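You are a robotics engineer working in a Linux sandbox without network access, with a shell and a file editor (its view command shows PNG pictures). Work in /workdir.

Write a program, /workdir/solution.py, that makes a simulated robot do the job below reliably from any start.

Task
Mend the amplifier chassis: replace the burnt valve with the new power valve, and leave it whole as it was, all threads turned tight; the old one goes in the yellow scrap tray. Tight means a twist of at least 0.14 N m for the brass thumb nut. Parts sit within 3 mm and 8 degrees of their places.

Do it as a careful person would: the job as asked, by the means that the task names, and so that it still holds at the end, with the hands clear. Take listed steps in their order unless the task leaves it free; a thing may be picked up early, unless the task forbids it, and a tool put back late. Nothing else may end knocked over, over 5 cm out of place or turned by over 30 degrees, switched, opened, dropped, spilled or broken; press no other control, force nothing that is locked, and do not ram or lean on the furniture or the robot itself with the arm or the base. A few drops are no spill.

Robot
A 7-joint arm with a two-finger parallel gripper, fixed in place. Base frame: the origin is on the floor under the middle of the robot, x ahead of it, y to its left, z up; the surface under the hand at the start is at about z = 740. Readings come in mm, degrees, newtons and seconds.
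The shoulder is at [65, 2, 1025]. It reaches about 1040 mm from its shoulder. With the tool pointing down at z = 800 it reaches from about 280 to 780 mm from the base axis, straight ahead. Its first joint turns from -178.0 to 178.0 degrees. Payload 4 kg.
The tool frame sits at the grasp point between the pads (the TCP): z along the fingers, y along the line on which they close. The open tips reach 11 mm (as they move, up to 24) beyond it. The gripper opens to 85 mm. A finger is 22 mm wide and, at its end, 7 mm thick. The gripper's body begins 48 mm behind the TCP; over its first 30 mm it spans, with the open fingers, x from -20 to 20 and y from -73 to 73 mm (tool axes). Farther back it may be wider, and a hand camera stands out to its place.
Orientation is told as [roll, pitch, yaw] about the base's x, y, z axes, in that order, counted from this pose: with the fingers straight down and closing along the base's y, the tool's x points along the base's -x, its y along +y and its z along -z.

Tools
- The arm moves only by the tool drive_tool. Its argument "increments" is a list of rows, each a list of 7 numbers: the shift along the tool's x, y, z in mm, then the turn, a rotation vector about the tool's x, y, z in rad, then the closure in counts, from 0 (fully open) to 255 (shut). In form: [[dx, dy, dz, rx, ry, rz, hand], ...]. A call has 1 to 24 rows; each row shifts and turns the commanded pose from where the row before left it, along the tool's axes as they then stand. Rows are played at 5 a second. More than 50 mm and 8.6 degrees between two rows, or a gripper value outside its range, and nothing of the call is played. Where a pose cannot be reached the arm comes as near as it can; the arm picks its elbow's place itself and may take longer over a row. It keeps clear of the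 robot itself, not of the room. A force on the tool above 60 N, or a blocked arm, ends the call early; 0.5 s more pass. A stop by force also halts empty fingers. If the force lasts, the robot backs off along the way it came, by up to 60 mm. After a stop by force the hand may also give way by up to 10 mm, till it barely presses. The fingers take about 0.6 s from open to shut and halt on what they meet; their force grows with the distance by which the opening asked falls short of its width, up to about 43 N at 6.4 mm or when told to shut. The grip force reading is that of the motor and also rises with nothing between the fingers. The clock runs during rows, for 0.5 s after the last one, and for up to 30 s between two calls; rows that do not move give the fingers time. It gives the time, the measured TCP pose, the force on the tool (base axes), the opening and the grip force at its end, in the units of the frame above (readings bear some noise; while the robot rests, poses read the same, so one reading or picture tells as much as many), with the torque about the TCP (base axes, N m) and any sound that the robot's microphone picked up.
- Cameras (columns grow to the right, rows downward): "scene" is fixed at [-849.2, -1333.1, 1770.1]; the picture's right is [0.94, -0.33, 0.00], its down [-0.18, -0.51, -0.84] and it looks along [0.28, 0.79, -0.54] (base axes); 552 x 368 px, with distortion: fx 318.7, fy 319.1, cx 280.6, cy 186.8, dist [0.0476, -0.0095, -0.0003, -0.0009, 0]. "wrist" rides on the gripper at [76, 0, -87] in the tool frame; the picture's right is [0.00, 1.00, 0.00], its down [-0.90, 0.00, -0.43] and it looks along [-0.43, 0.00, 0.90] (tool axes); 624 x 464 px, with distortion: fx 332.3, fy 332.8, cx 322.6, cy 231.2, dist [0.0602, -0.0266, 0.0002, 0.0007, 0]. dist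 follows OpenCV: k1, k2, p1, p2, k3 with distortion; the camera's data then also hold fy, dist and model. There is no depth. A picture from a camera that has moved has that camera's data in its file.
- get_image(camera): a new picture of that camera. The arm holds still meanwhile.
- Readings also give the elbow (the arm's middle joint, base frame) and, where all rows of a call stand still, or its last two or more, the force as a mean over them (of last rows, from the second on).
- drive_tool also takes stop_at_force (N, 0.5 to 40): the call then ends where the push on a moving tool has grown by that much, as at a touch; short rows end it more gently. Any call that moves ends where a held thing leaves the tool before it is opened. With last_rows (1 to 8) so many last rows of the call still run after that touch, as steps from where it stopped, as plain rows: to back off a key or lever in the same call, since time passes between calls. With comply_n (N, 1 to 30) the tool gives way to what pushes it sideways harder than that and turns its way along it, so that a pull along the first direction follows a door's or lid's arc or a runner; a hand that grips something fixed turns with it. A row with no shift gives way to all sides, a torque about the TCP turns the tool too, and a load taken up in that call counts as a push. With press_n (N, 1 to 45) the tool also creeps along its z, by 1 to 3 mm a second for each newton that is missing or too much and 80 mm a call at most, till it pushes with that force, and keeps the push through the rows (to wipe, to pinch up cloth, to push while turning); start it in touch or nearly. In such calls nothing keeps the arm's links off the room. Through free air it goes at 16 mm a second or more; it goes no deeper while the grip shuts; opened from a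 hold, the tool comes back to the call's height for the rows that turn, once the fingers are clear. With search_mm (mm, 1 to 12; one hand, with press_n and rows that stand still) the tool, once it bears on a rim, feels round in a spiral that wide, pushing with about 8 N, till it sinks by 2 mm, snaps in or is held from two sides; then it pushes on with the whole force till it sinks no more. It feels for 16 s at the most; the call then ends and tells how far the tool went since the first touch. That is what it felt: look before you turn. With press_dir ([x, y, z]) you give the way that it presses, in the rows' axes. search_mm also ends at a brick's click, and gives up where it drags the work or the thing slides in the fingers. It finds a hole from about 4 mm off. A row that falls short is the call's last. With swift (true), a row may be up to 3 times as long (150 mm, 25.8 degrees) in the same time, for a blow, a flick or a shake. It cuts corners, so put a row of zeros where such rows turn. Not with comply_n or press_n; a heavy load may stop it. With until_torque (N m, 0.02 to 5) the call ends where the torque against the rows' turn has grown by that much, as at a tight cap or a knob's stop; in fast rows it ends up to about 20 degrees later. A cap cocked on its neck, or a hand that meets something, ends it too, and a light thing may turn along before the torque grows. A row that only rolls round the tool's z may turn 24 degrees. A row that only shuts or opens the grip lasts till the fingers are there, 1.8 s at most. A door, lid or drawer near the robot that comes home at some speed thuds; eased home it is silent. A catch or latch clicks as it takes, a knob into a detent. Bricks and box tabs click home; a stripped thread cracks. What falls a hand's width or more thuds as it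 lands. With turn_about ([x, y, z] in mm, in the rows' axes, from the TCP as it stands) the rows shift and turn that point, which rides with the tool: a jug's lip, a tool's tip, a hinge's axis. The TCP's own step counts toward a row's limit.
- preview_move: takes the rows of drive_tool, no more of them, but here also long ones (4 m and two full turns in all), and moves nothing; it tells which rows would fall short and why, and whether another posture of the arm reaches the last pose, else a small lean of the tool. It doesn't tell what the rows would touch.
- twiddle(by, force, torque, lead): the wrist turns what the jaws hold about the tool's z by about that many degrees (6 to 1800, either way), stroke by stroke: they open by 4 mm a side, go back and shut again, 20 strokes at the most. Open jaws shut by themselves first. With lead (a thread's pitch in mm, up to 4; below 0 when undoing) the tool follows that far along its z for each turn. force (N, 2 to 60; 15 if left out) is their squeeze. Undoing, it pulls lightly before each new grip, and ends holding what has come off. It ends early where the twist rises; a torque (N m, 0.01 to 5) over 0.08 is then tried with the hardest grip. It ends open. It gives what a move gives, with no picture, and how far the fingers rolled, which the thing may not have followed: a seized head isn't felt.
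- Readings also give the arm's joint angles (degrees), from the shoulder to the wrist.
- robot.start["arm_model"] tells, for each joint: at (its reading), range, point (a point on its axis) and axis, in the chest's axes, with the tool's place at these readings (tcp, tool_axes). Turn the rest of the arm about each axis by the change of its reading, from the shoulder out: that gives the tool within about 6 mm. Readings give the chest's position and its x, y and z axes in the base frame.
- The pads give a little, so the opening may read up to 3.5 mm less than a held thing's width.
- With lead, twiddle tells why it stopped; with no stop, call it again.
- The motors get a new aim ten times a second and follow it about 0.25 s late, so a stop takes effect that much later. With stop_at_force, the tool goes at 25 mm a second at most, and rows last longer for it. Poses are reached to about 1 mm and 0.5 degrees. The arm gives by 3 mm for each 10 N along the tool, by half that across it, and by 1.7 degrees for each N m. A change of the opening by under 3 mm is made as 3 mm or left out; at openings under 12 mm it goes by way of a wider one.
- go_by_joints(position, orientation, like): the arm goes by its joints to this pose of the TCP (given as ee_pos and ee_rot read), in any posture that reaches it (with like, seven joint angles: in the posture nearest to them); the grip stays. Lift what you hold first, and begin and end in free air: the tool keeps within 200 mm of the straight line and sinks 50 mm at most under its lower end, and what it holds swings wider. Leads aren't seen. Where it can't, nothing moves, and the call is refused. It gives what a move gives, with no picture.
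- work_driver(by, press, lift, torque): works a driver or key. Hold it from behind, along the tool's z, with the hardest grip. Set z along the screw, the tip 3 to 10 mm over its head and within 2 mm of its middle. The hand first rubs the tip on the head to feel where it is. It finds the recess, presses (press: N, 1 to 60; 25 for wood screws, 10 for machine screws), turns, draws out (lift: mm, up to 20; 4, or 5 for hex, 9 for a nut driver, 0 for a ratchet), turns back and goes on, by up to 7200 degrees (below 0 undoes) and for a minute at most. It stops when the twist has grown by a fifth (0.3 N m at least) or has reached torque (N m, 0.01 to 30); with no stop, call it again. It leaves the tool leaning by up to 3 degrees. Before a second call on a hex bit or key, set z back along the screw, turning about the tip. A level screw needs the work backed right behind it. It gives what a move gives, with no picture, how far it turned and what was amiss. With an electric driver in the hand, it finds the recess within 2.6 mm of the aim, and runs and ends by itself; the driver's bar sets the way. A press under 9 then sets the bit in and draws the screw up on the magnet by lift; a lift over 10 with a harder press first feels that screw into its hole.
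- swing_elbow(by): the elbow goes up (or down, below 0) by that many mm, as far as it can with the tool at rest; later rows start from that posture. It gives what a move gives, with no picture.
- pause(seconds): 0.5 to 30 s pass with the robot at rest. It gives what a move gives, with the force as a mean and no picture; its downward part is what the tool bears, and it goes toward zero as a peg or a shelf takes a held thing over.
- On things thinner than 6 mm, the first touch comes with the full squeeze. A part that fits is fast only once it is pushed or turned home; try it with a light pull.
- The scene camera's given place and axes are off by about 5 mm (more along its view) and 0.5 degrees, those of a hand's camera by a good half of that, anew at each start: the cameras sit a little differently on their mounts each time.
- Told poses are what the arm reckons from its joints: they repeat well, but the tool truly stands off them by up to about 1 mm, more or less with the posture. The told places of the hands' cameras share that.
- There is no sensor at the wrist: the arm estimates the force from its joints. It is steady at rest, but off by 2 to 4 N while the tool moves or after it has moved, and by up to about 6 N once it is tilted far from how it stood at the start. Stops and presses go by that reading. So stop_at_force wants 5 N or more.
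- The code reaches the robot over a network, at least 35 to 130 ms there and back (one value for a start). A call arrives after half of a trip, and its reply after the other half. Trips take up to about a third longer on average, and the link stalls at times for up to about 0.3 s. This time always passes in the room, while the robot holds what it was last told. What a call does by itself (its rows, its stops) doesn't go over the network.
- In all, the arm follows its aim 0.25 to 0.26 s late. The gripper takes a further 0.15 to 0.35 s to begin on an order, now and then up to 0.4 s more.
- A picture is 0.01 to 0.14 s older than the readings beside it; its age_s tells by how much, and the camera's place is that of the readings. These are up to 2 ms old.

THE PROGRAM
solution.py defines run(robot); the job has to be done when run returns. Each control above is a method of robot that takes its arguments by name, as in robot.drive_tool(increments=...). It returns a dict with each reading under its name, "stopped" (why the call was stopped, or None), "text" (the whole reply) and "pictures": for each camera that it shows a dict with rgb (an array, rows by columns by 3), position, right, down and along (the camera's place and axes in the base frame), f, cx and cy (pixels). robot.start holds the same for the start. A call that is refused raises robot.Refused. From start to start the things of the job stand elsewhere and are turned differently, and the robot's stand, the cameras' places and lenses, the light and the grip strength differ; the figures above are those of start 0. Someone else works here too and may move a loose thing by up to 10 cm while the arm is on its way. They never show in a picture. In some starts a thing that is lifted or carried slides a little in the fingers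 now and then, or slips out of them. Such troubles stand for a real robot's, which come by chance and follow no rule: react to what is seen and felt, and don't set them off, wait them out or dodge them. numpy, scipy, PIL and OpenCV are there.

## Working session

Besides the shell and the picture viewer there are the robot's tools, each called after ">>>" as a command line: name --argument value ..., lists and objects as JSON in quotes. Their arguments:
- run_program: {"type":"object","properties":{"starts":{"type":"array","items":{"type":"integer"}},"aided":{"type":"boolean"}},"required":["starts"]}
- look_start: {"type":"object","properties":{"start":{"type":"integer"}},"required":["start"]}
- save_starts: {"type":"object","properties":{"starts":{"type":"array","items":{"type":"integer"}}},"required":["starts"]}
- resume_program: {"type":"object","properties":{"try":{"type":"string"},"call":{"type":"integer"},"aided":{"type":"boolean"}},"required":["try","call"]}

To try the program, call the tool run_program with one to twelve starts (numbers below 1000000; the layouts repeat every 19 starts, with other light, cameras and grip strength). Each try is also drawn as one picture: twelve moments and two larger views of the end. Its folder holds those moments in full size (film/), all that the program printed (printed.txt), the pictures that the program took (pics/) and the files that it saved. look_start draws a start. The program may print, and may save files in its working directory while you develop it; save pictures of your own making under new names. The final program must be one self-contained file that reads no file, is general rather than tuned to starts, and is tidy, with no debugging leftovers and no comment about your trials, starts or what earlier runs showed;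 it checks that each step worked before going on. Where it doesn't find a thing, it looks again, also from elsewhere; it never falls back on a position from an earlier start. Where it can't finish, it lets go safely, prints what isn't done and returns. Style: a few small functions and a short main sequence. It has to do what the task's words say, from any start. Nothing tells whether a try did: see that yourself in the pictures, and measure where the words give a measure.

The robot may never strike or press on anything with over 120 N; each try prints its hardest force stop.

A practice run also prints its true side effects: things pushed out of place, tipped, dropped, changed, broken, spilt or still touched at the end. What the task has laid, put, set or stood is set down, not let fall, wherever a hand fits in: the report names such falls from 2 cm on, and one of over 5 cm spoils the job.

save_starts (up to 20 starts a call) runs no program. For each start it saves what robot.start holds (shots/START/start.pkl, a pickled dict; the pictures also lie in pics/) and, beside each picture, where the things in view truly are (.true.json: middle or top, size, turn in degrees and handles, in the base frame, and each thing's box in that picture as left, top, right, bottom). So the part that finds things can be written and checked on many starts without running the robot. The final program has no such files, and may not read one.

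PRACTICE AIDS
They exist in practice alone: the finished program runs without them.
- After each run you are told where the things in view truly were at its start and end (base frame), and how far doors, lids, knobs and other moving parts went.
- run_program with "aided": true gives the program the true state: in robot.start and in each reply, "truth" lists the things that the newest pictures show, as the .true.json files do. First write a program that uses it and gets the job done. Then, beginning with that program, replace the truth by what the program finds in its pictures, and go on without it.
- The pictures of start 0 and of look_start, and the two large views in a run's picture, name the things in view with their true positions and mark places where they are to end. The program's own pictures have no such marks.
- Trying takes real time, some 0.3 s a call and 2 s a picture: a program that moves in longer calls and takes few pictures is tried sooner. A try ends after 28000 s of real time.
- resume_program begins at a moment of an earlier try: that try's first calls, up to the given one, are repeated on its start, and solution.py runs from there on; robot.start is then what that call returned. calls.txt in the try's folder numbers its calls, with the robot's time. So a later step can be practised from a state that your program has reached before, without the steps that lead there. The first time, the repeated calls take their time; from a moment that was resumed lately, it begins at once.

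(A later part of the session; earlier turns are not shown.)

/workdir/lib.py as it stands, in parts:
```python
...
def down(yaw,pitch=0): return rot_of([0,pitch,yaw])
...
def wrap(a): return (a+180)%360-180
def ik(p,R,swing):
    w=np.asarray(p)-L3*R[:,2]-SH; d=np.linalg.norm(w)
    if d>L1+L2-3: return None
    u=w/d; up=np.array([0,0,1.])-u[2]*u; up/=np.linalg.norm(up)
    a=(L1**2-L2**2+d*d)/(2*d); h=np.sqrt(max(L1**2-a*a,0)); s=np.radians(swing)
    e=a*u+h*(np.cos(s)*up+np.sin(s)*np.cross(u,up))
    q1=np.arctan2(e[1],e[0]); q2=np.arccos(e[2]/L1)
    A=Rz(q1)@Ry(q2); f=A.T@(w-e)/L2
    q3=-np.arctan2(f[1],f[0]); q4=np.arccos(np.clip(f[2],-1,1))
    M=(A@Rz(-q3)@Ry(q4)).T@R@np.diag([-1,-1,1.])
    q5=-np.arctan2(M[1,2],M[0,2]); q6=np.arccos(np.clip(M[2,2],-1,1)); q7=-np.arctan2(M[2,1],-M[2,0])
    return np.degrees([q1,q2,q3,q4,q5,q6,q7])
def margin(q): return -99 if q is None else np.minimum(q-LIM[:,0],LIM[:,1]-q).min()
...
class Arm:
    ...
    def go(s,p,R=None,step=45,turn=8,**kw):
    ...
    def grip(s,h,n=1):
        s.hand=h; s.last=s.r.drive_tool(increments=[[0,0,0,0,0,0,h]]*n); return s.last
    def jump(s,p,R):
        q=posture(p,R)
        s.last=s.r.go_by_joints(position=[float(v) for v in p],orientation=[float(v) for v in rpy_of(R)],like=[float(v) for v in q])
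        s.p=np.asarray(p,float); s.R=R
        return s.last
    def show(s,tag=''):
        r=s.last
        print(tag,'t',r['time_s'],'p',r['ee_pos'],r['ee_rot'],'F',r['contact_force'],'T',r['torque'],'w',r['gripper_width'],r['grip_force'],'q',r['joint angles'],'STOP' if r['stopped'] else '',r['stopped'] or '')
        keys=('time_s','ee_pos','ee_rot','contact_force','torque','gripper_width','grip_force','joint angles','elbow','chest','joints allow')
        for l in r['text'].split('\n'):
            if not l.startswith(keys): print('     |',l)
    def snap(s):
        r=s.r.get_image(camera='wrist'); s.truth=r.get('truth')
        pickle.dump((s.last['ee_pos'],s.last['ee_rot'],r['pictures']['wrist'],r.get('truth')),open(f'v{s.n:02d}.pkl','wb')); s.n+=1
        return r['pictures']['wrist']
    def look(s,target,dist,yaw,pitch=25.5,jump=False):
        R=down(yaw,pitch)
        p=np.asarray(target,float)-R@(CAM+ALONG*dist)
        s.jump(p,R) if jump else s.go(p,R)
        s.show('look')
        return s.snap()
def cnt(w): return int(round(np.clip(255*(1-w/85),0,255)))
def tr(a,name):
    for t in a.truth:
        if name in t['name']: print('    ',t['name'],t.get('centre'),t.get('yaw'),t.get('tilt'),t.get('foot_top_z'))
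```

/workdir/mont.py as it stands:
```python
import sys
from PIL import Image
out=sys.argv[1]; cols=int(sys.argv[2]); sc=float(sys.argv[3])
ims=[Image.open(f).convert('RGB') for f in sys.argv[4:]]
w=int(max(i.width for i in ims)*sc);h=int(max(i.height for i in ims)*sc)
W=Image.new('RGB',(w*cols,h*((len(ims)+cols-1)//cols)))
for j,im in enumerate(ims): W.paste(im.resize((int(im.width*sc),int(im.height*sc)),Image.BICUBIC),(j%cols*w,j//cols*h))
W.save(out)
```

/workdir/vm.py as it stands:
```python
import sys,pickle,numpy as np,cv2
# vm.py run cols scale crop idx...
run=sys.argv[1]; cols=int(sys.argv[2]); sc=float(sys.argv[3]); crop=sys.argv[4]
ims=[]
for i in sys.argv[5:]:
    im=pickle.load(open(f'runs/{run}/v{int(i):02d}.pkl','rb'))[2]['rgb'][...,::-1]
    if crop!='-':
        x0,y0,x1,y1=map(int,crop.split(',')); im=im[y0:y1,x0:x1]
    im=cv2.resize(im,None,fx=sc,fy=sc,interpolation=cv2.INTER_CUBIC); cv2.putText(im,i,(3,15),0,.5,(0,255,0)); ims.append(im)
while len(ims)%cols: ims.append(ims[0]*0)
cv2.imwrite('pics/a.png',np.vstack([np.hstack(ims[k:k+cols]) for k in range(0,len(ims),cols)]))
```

View /workdir/pics/a.png

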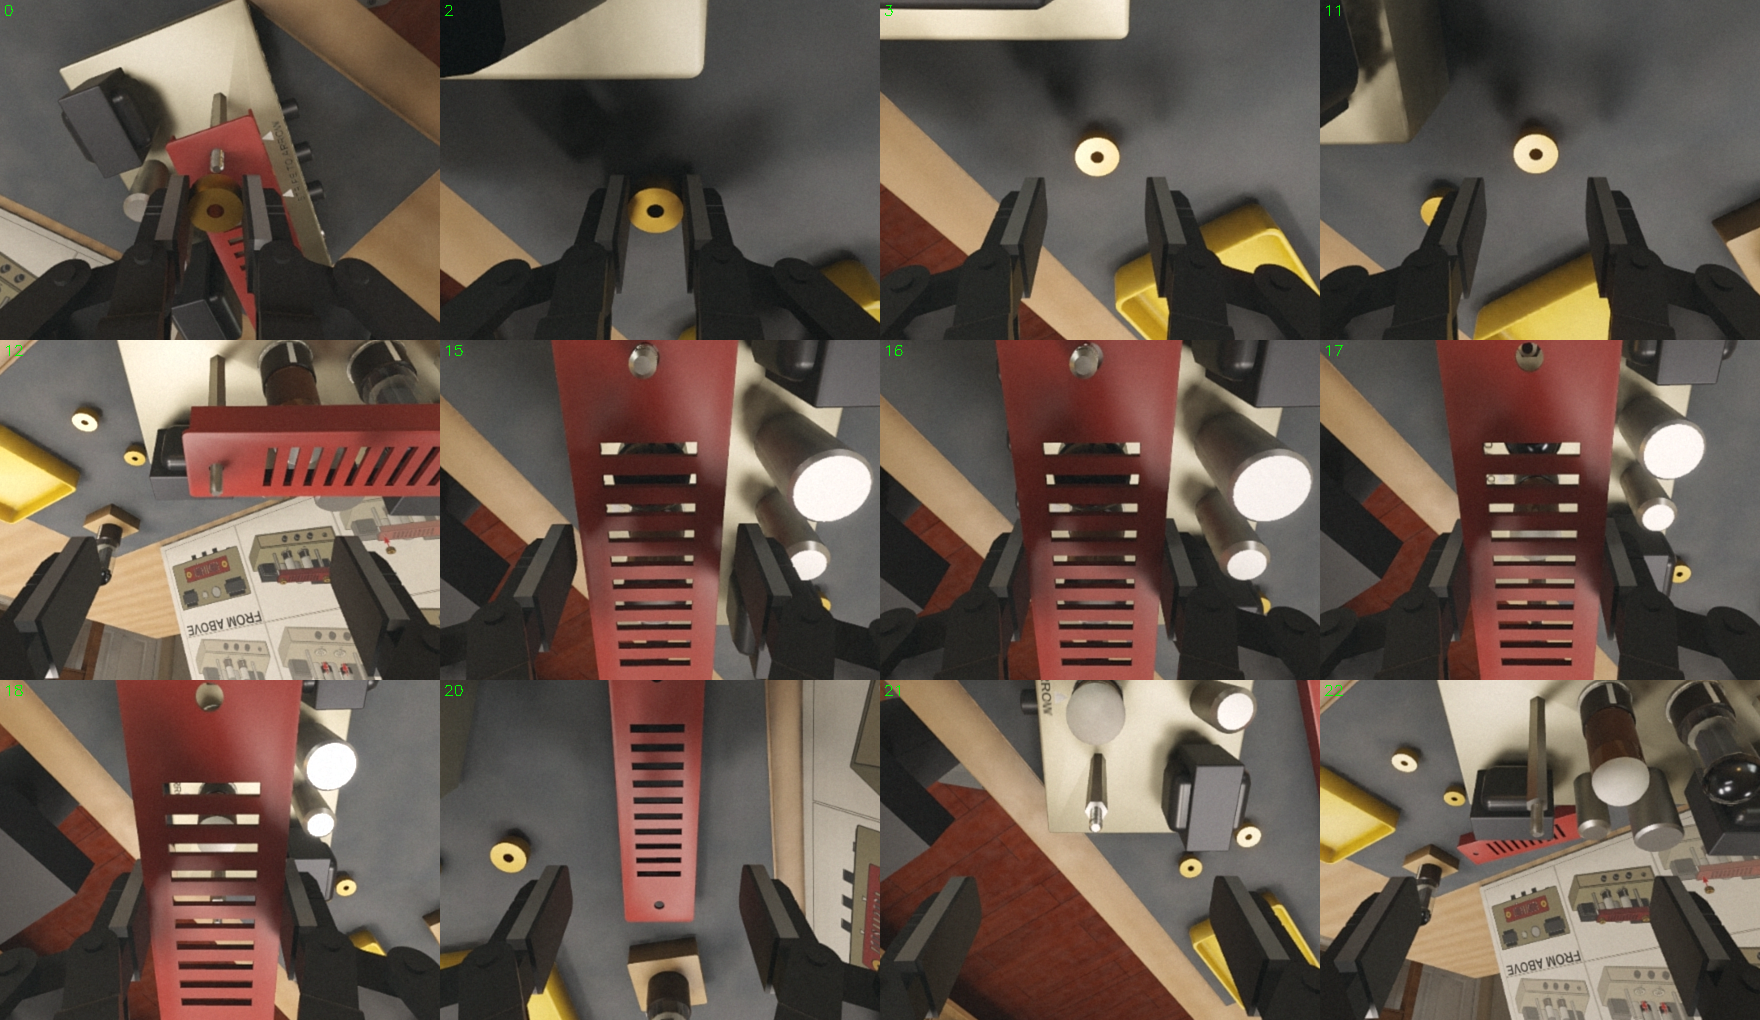

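```bash
cd /workdir; tail -2 runs/005_start0/calls.txt; cat lib.py > solution.py; cat >> solution.py <<'E'
def run(robot):
    a=Arm(robot)
    b=np.array([391.7,-103.3,0.])
    R=down(-45,-30); G=b+[0,0,858]; p=G-8*R[:,2]
    a.grip(cnt(50)); a.go(p-50*R[:,2]+[0,0,20],R); a.snap()
    a.go(p,stop_at_force=8); a.show('at'); a.snap()
    a.grip(255,3); a.show('grip'); a.snap()
    for i in range(8):
        a.go(a.p+[0,0,3]); a.show('pull')
    a.snap(); tr(a,'burnt')
    a.go(a.p+[0,0,70]); a.snap(); tr(a,'burnt')
    a.go(a.p+[0,0,60])
    R=down(110,52); G=np.array([375,-432,770.])+np.array([6,-16,0]); p=G-8*R[:,2]
    a.jump(p+[0,0,150],R); a.show('over'); a.snap(); tr(a,'burnt')
    a.go(p+[0,0,30]);a.go(p,stop_at_force=6); a.show('laid'); a.snap(); tr(a,'burnt')
    a.grip(cnt(45),3); a.go(a.p+[0,0,60]); a.snap(); tr(a,'burnt'); a.go(a.p+[0,0,120]); a.grip(0)
    a.look([392,-103,810],260,-50,0,True)
    a.look([392,-103,810],190,-50,10)
    a.look([392,-103,810],260,-50,0)
    v=np.array([510,-415,0.])
    R=down(-10,-15); G=v+[0,0,815]; p=G-8*R[:,2]
    a.go(p+[0,0,150],down(-65,-15));a.show('x')
    a.jump(p+[0,0,150],R); a.grip(cnt(50)); a.go(p-50*R[:,2]); a.snap(); a.go(p,stop_at_force=8); a.snap()
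    a.grip(255,3); a.show('grip'); a.snap()
    a.go(a.p+[0,0,30],step=5); a.show('lift'); a.snap(); tr(a,'power')
    a.go(a.p+[0,0,150]); a.snap()
E
```

```text
90 513.1 s drive_tool
91 513.1 s get_image
```

>>> resume_program --try "005_start0" --call 91 --aided true

```text
start 0: the program crashed; ended at 530 s after 20 calls; force stops 0; side effects: va burnt is still touched; picture: runs/006_start0/film.png
truly, at the start (base frame, mm): amplifier chassis middle [426.0, -92.0, 829.0], turned -125.0 degrees; red valve guard middle [408.0, -80.0, 885.0], turned -125.0 degrees; power valve middle [424.0, -57.0, 841.0], turned -125.0 degrees; power valve middle [510.0, -415.0, 798.0], turned -90.0 degrees; brass thumb nut middle [447.0, -22.0, 900.0], turned -125.0 degrees; brass thumb nut middle [368.0, -137.0, 900.0], turned -125.0 degrees; burnt valve middle [392.0, -103.0, 841.0], turned -125.0 degrees; yellow scrap tray inside top [375.0, -432.0, 754.0], turned -90.0 degrees; amplifier board middle [450.0, -210.0, 753.0], turned -90.0 degrees
truly, at the end (base frame, mm): amplifier chassis middle [426.0, -93.0, 829.0], turned -125.0 degrees; red valve guard middle [530.0, -271.0, 759.0], turned -100.0 degrees; power valve middle [424.0, -57.0, 841.0], turned -125.0 degrees; power valve middle [510.0, -415.0, 798.0], turned -90.0 degrees; brass thumb nut middle [371.0, -290.0, 756.0], turned -128.0 degrees; burnt valve middle [392.0, -103.0, 994.0], turned -125.0 degrees; yellow scrap tray inside top [375.0, -432.0, 754.0], turned -90.0 degrees; amplifier board middle [450.0, -210.0, 753.0], turned -90.0 degrees; amplifier leaflet middle [714.0, -222.0, 873.0], turned -90.0 degrees; yellow scrap tray middle [375.0, -432.0, 762.0], turned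 -90.0 degrees
truly, parts that move: brown carton right bottom flap turns from 90 (shut) to 0 (open) degrees: 1 at the start, 1 to 1 on the way, 1 at the end; brown carton left bottom flap turns from 90 (shut) to 0 (open) degrees: -1.1 at the start, -1.1 to -1.1 on the way, -1.1 at the end; brown carton front bottom flap turns from 90 (shut) to 0 (open) degrees: 0.2 at the start, 0.2 to 0.2 on the way, 0.2 at the end
8, 0.03, -0.01] w 27.6 42.9 q [172.4, -15.9, 175.5, 144.8, 100.4, 21.0, 41.4]  
     | mean force: [0.81, 0.92, 0.83]
pull t 522.1 p [389.0, -100.5, 864.9] [-0.1, -29.8, -45.4] F [1.3, -0.5, -9.7] T [-0.14, -0.05, -0.03] w 27.6 42.4 q [172.3, -15.9, 175.4, 144.7, 99.7, 21.0, 42.1]  
pull t 522.9 p [389.4, -100.6, 867.0] [-0.1, -29.6, -45.4] F [-0.5, 0.1, -14.2] T [-0.13, -0.12, -0.01] w 27.6 43.2 q [169.5, -15.5, 172.2, 144.4, 97.1, 21.6, 44.8]  
pull t 523.6 p [389.1, -100.9, 873.8] [0.0, -29.7, -45.5] F [-2.4, 1.2, -1.8] T [0.26, 0.25, -0.06] w 27.6 42.9 q [166.6, -14.1, 169.0, 144.0, 92.3, 22.0, 49.9]  
pull t 524.4 p [389.2, -101.0, 877.0] [0.1, -29.8, -45.5] F [-2.0, 1.8, -3.1] T [0.02, 0.13, -0.19] w 27.6 43.2 q [166.3, -13.4, 168.8, 143.8, 90.2, 22.0, 52.1]  
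     | heard: pop
pull t 525.3 p [390.2, -100.3, 879.5] [0.1, -30.0, -45.5] F [1.1, -0.8, -1.7] T [-0.07, -0.05, -0.15] w 27.6 43.0 q [163.5, -13.1, 165.0, 143.7, 89.1, 23.2, 52.9]  
pull t 526.1 p [389.0, -99.9, 882.2] [0.0, -29.9, -45.5] F [0.9, -0.6, -1.6] T [-0.12, -0.05, -0.14] w 27.6 43.2 q [163.2, -12.4, 164.6, 143.6, 86.9, 23.2, 55.2]  
pull t 526.8 p [388.8, -100.2, 885.3] [0.0, -29.9, -45.5] F [0.0, -0.9, -1.9] T [-0.07, -0.27, -0.03] w 27.6 43.0 q [159.4, -12.0, 160.4, 143.4, 84.9, 24.1, 57.1]  
pull t 527.6 p [390.0, -100.3, 888.5] [0.1, -29.9, -45.5] F [0.2, 0.2, -1.9] T [-0.21, -0.22, -0.12] w 27.6 42.7 q [159.0, -11.4, 160.0, 143.0, 82.7, 24.0, 59.5]  
     burnt valve [392.0, -103.0, 864.0] -125.0 0 [819.0, 910.0]
     burnt valve [392.0, -103.0, 935.0] -125.0 0 [890.0, 980.0]
Traceback (most recent call last):
  File "solution.py", line 98, in run
    a.jump(p+[0,0,150],R); a.show('over'); a.snap(); tr(a,'burnt')
    ~~~~~~^^^^^^^^^^^^^^^
  File "solution.py", line 62, in jump
    s.last=s.r.go_by_joints(position=[float(v) for v in p],orientation=[float(v) for v in rpy_of(R)],like=[float(v) for v in q])
           ~~~~~~~~~~~~~~~~^^^^^^^^^^^^^^^^^^^^^^^^^^^^^^^^^^^^^^^^^^^^^^^^^^^^^^^^^^^^^^^^^^^^^^^^^^^^^^^^^^^^^^^^^^^^^^^^^^^^^
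Refused: it found no way there; nothing moved
```

```bash
cd /workdir; python3 - <<'E'
s=open('lib.py').read()
s=s.replace("""    return np.degrees([q1,q2,q3,q4,q5,q6,q7])""","""    q=np.degrees([q1,q2,q3,q4,q5,q6,q7])
    if abs(q[4])>100: q[4:]=wrap(q[4]+180),-q[5],wrap(q[6]+180)
    return q""")
open('lib.py','w').write(s)
E
cat lib.py > solution.py; cat >> solution.py <<'E'
def run(robot):
    a=Arm(robot)
    b=np.array([391.7,-103.3,0.])
    a.go([450,-100,1100],down(-60)); a.jump([450,-100,1100],down(-60)); a.show('home')
    R=down(-55,-25); G=b+[0,0,858]; p=G-8*R[:,2]
    a.grip(cnt(50)); a.go(p-50*R[:,2]+[0,0,20],R); a.snap()
    a.go(p,stop_at_force=8); a.show('at'); a.snap()
    a.grip(255,3); a.show('grip'); a.snap()
    a.go(a.p+[0,0,24],step=3); a.show('pull')
    a.go(a.p+[0,0,150]); a.snap(); tr(a,'burnt')
    R=down(-130,55); G=np.array([375,-432,775.])+np.array([-6,-10,0]); p=G-8*R[:,2]
    a.jump(p+[0,0,200],R); a.show('over'); a.snap(); tr(a,'burnt')
    a.go(p+[0,0,30]);a.go(p-[0,0,10],stop_at_force=6); a.show('laid'); a.snap(); tr(a,'burnt')
    a.grip(cnt(45),3); a.go(a.p+[0,0,60]); a.snap(); tr(a,'burnt'); a.go(a.p+[0,0,150]); a.grip(0)
    a.look([392,-103,810],300,-55,0,True)
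    a.look([392,-103,810],190,-55,10)
    a.look([392,-103,810],300,-55,0)
    v=np.array([510,-415,0.])
    R=down(-10,-15); G=v+[0,0,815]; p=G-8*R[:,2]
    a.jump(p+[0,0,200],R); a.show('x'); a.grip(cnt(50)); a.go(p-50*R[:,2]); a.snap(); a.go(p,stop_at_force=8); a.snap()
    a.grip(255,3); a.show('grip'); a.snap()
    a.go(a.p+[0,0,30],step=5); a.show('lift'); a.snap(); tr(a,'power')
    a.go(a.p+[0,0,170]); a.snap()
    R=down(-45,-15); G=b+[0,0,858]; p=G-8*R[:,2]
    a.jump(p+[0,0,150],R); a.show('x'); a.go(p+[0,0,25]); a.snap(); tr(a,'power')
E
```

```text
(no output)
```

>>> resume_program --try "005_start0" --call 91 --aided true

```text
start 0: the program crashed; ended at 579 s after 41 calls; force stops 0; side effects: va valve1 is still touched; picture: runs/007_start0/film.png
truly, at the start (base frame, mm): amplifier chassis middle [426.0, -92.0, 829.0], turned -125.0 degrees; red valve guard middle [408.0, -80.0, 885.0], turned -125.0 degrees; power valve middle [424.0, -57.0, 841.0], turned -125.0 degrees; power valve middle [510.0, -415.0, 798.0], turned -90.0 degrees; brass thumb nut middle [447.0, -22.0, 900.0], turned -125.0 degrees; brass thumb nut middle [368.0, -137.0, 900.0], turned -125.0 degrees; burnt valve middle [392.0, -103.0, 841.0], turned -125.0 degrees; yellow scrap tray inside top [375.0, -432.0, 754.0], turned -90.0 degrees; amplifier board middle [450.0, -210.0, 753.0], turned -90.0 degrees
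truly, at the end (base frame, mm): amplifier chassis middle [426.0, -93.0, 829.0], turned -125.0 degrees; red valve guard middle [530.0, -271.0, 759.0], turned -100.0 degrees; power valve middle [424.0, -57.0, 841.0], turned -125.0 degrees; power valve middle [511.0, -415.0, 998.0], turned -90.0 degrees; burnt valve middle [381.0, -428.0, 769.0], turned 138.0 degrees; yellow scrap tray inside top [375.0, -432.0, 754.0], turned -90.0 degrees; yellow scrap tray middle [375.0, -432.0, 762.0], turned -90.0 degrees; amplifier leaflet middle [714.0, -222.0, 873.0], turned -90.0 degrees; amplifier board middle [450.0, -210.0, 753.0], turned -90.0 degrees
truly, parts that move: brown carton right bottom flap turns from 90 (shut) to 0 (open) degrees: 1 at the start, 1 to 1 on the way, 1 at the end
7.3] STOP stopped in row 1: the force on the tool changed by as much as was asked; the commanded pose now lies on the row's line, as far along as the tool got
     | stopped in row 1: the force on the tool changed by as much as was asked; the commanded pose now lies on the row's line, as far along as the tool got
     burnt valve [383.0, -426.0, 774.0] 143.0 80 [747.0, 801.0]
     burnt valve [381.0, -428.0, 769.0] 138.0 92 [749.0, 790.0]
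look t 551.4 p [361.1, -59.0, 993.7] [0.1, 0.2, -55.0] F [0.4, 0.5, -0.4] T [-0.19, 0.05, -0.09] w 84.8 0.1 q [-15.3, 3.7, -4.0, 113.1, 0.0, 63.3, 136.3]  
look t 552.6 p [393.3, -109.7, 899.7] [-1.5, 10.3, -55.8] F [-9.2, 5.4, 17.6] T [-0.74, 0.77, -0.37] w 86.4 6.0 q [-20.4, 23.1, 2.6, 108.3, -6.3, 58.3, 150.9]  
look t 554.0 p [361.1, -60.1, 994.3] [0.0, 0.0, -55.1] F [0.1, 0.4, -1.1] T [-0.22, -0.03, -0.05] w 84.8 0.0 q [-11.9, 3.6, -0.5, 113.1, 0.0, 63.3, 136.3]  
x t 568.6 p [508.0, -415.0, 1022.9] [0.0, -15.2, -9.9] F [0.7, 0.4, -0.8] T [-0.1, 0.08, 0.0] w 84.8 0.0 q [-46.5, 33.8, 2.1, 65.9, -11.2, 68.6, -138.7]  
grip t 575.4 p [507.5, -414.7, 822.6] [0.0, -15.2, -9.8] F [0.8, -0.5, -0.7] T [-0.11, 0.04, -0.08] w 27.6 43.0 q [-48.1, 45.5, -0.8, 83.6, -13.6, 39.5, -132.7]  
     | mean force: [0.69, -0.46, -0.64]
lift t 577.2 p [507.5, -414.5, 852.6] [0.0, -15.2, -9.8] F [-0.3, -0.2, -2.4] T [-0.04, -0.12, -0.08] w 27.6 43.6 q [-47.5, 43.0, 0.1, 82.2, -13.5, 43.5, -133.4]  
     power valve [424.0, -57.0, 841.0] -125.0 0 [796.0, 886.0]
     power valve [510.0, -415.0, 828.0] -90.0 0 [783.0, 873.0]
Traceback (most recent call last):
  File "solution.py", line 111, in run
    a.jump(p+[0,0,150],R); a.show('x'); a.go(p+[0,0,25]); a.snap(); tr(a,'power')
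    ~~~~~~^^^^^^^^^^^^^^^
  File "solution.py", line 64, in jump
    s.last=s.r.go_by_joints(position=[float(v) for v in p],orientation=[float(v) for v in rpy_of(R)],like=[float(v) for v in q])
           ~~~~~~~~~~~~~~~~^^^^^^^^^^^^^^^^^^^^^^^^^^^^^^^^^^^^^^^^^^^^^^^^^^^^^^^^^^^^^^^^^^^^^^^^^^^^^^^^^^^^^^^^^^^^^^^^^^^^^
Refused: it found no way there; nothing moved
```

```bash
cd /workdir; cut -c1-175 runs/007_start0/printed.txt | grep -v -e mean -e '| stopped' | head -14; python3 vm.py 007_start0 4 1 100,60,540,400 0 2 3 5 6 8 10 11 12 13 14 15
```

```text
home t 520.9 p [449.2, -100.3, 1099.9] [0.0, -0.2, -59.9] F [0.0, 0.0, -0.8] T [-0.14, -0.04, 0.01] w 85.3 0.1 q [-13.3, 12.0, 1.5, 82.9, -0.2, 84.9, 134.9]  
at t 527.6 p [389.6, -100.0, 868.7] [-0.1, -24.8, -55.2] F [-1.0, -0.6, -0.5] T [-0.09, -0.16, 0.03] w 50.4 0.0 q [12.8, 15.6, 13.9, 137.8, 53.9, 20.5, 75.0] STOP stopped in r
grip t 529.4 p [389.7, -99.9, 868.9] [0.0, -24.8, -55.2] F [-0.9, 0.0, -0.8] T [-0.11, -0.14, 0.03] w 27.6 42.9 q [12.7, 15.6, 13.9, 137.8, 53.8, 20.5, 75.0]  
pull t 531.8 p [389.6, -100.3, 892.9] [0.0, -24.8, -55.3] F [0.2, 0.4, -2.6] T [-0.21, -0.21, -0.11] w 27.6 42.5 q [9.8, 11.4, 10.1, 135.6, 46.0, 25.8, 83.9]  
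     | heard: pop
     burnt valve [390.0, -102.0, 1014.0] -125.0 0 [969.0, 1059.0]
over t 538.2 p [364.9, -447.1, 978.9] [0.3, 55.0, -129.7] F [-0.1, 0.0, -2.0] T [-0.2, 0.17, -0.07] w 27.2 42.7 q [-88.8, 61.8, -33.4, 48.4, -19.8, 100.7, 115.3]  
     burnt valve [382.0, -427.0, 970.0] 143.0 79 [942.0, 997.0]
laid t 541.7 p [365.5, -446.8, 783.4] [0.2, 55.2, -129.7] F [-0.4, -0.6, -0.9] T [0.16, -0.03, -0.16] w 27.2 42.5 q [-88.4, 77.1, -30.2, 52.0, -15.0, 86.9, 127.3] STOP stopped
     burnt valve [383.0, -426.0, 774.0] 143.0 80 [747.0, 801.0]
     burnt valve [381.0, -428.0, 769.0] 138.0 92 [749.0, 790.0]
look t 551.4 p [361.1, -59.0, 993.7] [0.1, 0.2, -55.0] F [0.4, 0.5, -0.4] T [-0.19, 0.05, -0.09] w 84.8 0.1 q [-15.3, 3.7, -4.0, 113.1, 0.0, 63.3, 136.3]  
look t 552.6 p [393.3, -109.7, 899.7] [-1.5, 10.3, -55.8] F [-9.2, 5.4, 17.6] T [-0.74, 0.77, -0.37] w 86.4 6.0 q [-20.4, 23.1, 2.6, 108.3, -6.3, 58.3, 150.9]  
look t 554.0 p [361.1, -60.1, 994.3] [0.0, 0.0, -55.1] F [0.1, 0.4, -1.1] T [-0.22, -0.03, -0.05] w 84.8 0.0 q [-11.9, 3.6, -0.5, 113.1, 0.0, 63.3, 136.3]  Traceback (most recent call last):
  File "/workdir/vm.py", line 6, in <module>
    im=pickle.load(open(f'runs/{run}/v{int(i):02d}.pkl','rb'))[2]['rgb'][...,::-1]
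                   ~~~~^^^^^^^^^^^^^^^^^^^^^^^^^^^^^^^^^^^^^^
FileNotFoundError: [Errno 2] No such file or directory: 'runs/007_start0/v15.pkl'
```

View /workdir/pics/a.png

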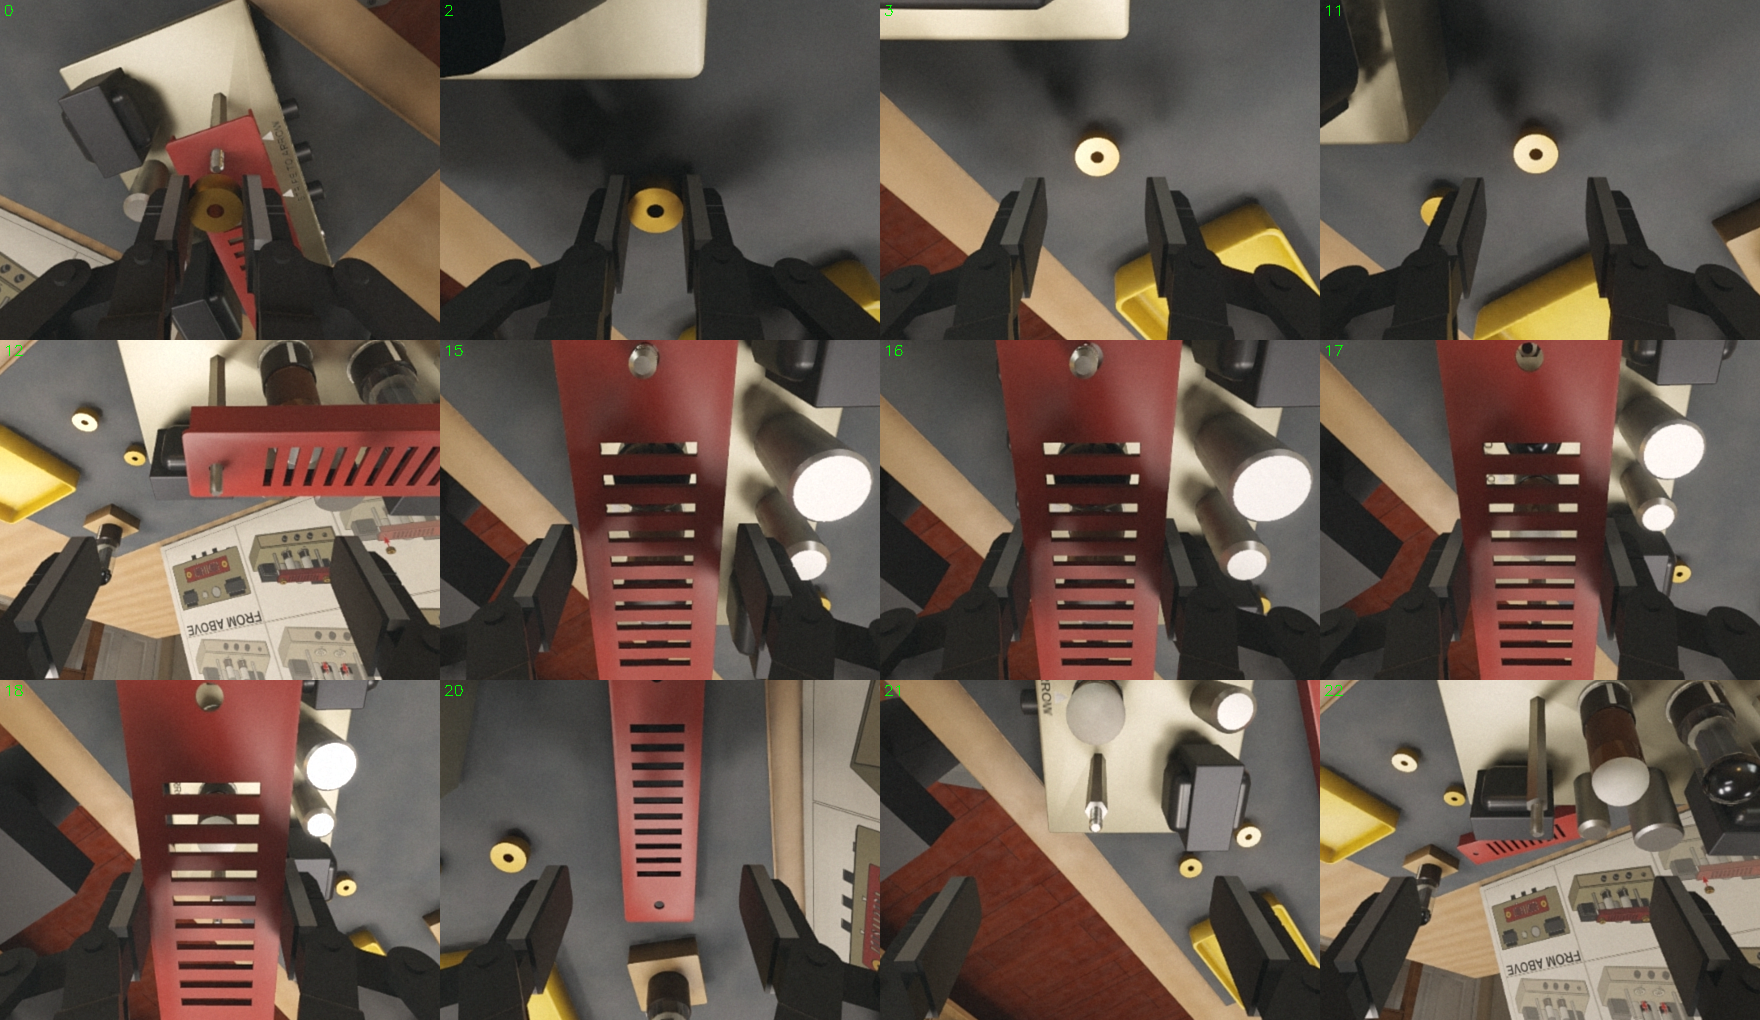

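```bash
cd /workdir; python3 vm.py 007_start0 4 1.2 150,80,490,420 0 2 3 5 6 8 10 11 12 13 14 9
```

```text
(no output)
```

View /workdir/pics/a.png

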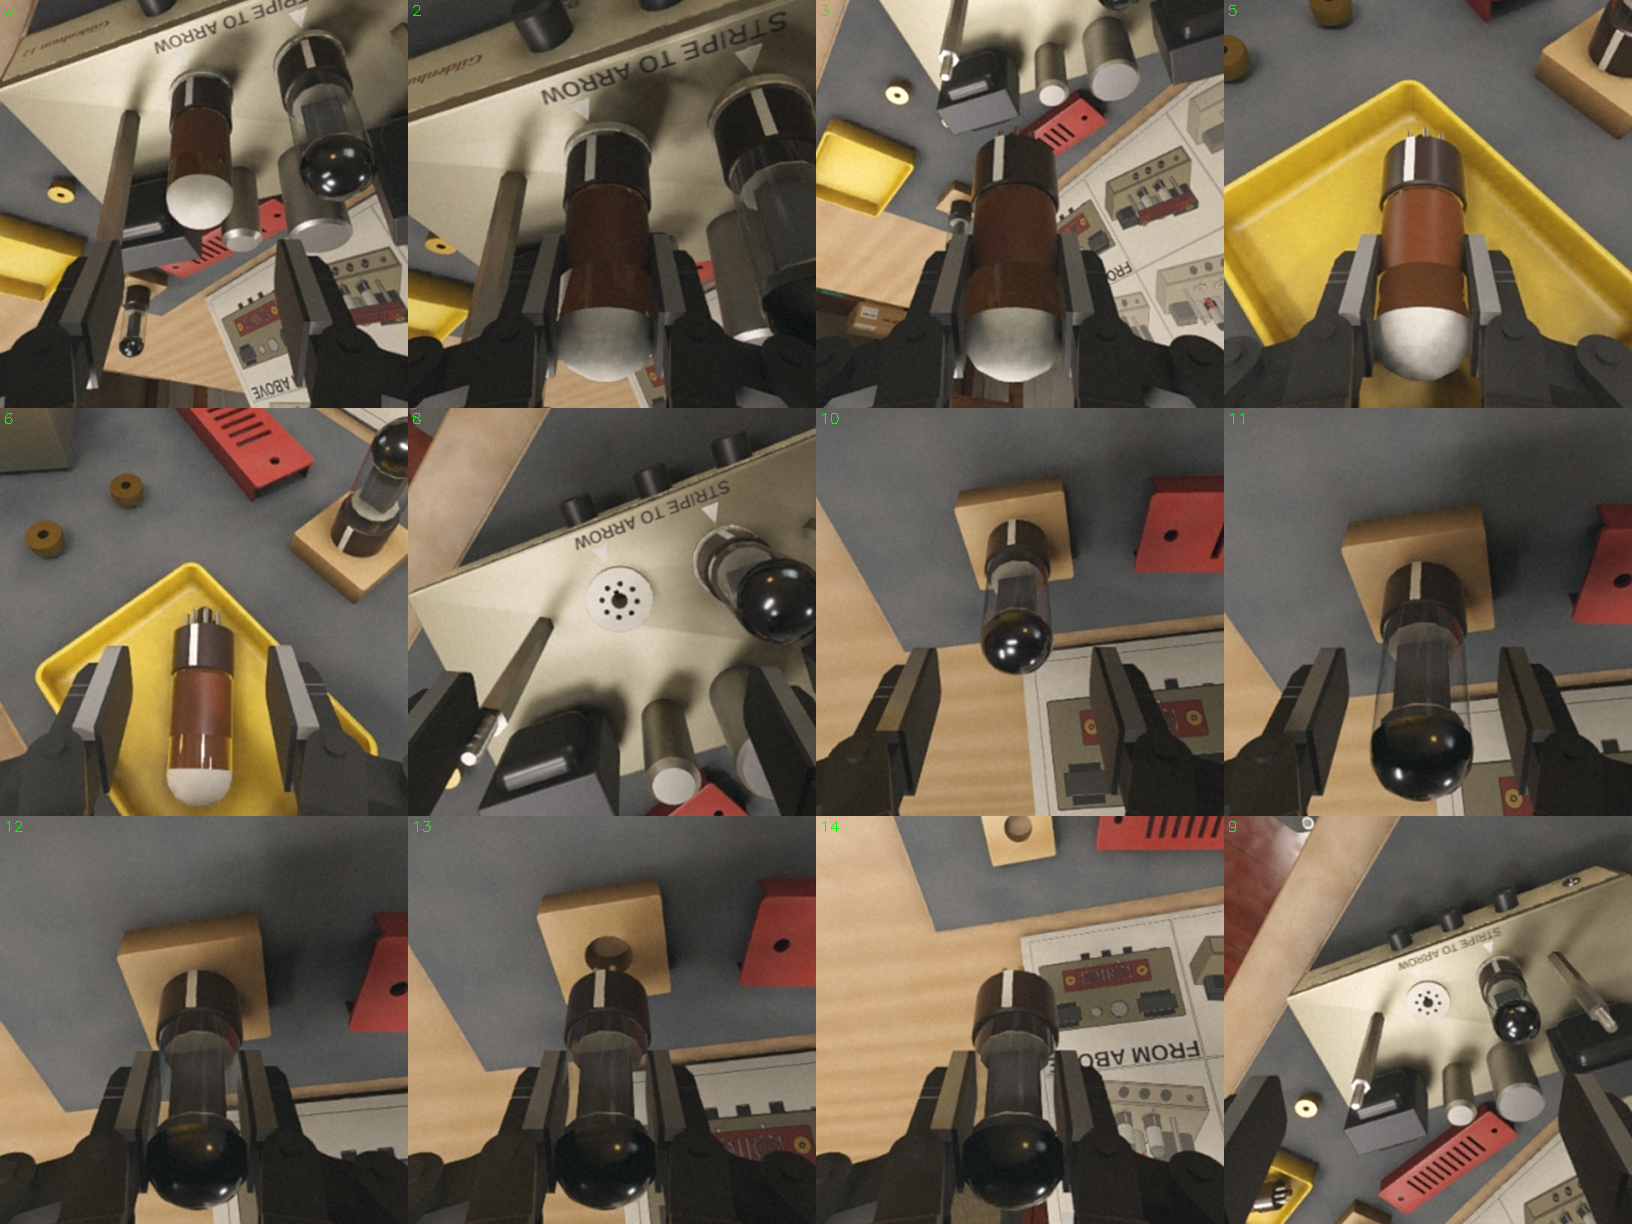

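```bash
cd /workdir
cat > geo.py <<'E'
import pickle,numpy as np,cv2
from lib import *
def load(run,i): return pickle.load(open(f'runs/{run}/v{i:02d}.pkl','rb'))
def proj(p,X,c=np.zeros(6)):
    R=np.array([p['right'],p['down'],p['along']]).T
    o=p['position']+R@c[:3]; R=R@Rot.from_rotvec(c[3:]).as_matrix()
    K=np.array([[p['f'],0,p['cx']],[0,p['fy'],p['cy']],[0,0,1]])
    return cv2.projectPoints(((np.asarray(X,float)-o)@R).reshape(-1,1,3),np.zeros(3),np.zeros(3),K,p['dist'])[0][:,0]
E
python3 vm.py 005_start0 3 5 255,215,375,345 2 3 4; cp pics/a.png pics/b.png;  python3 vm.py 005_start0 3 5 255,160,375,290 12 21 22; python3 mont.py pics/a.png 1 1 pics/b.png pics/a.png
```

```text
(no output)
```

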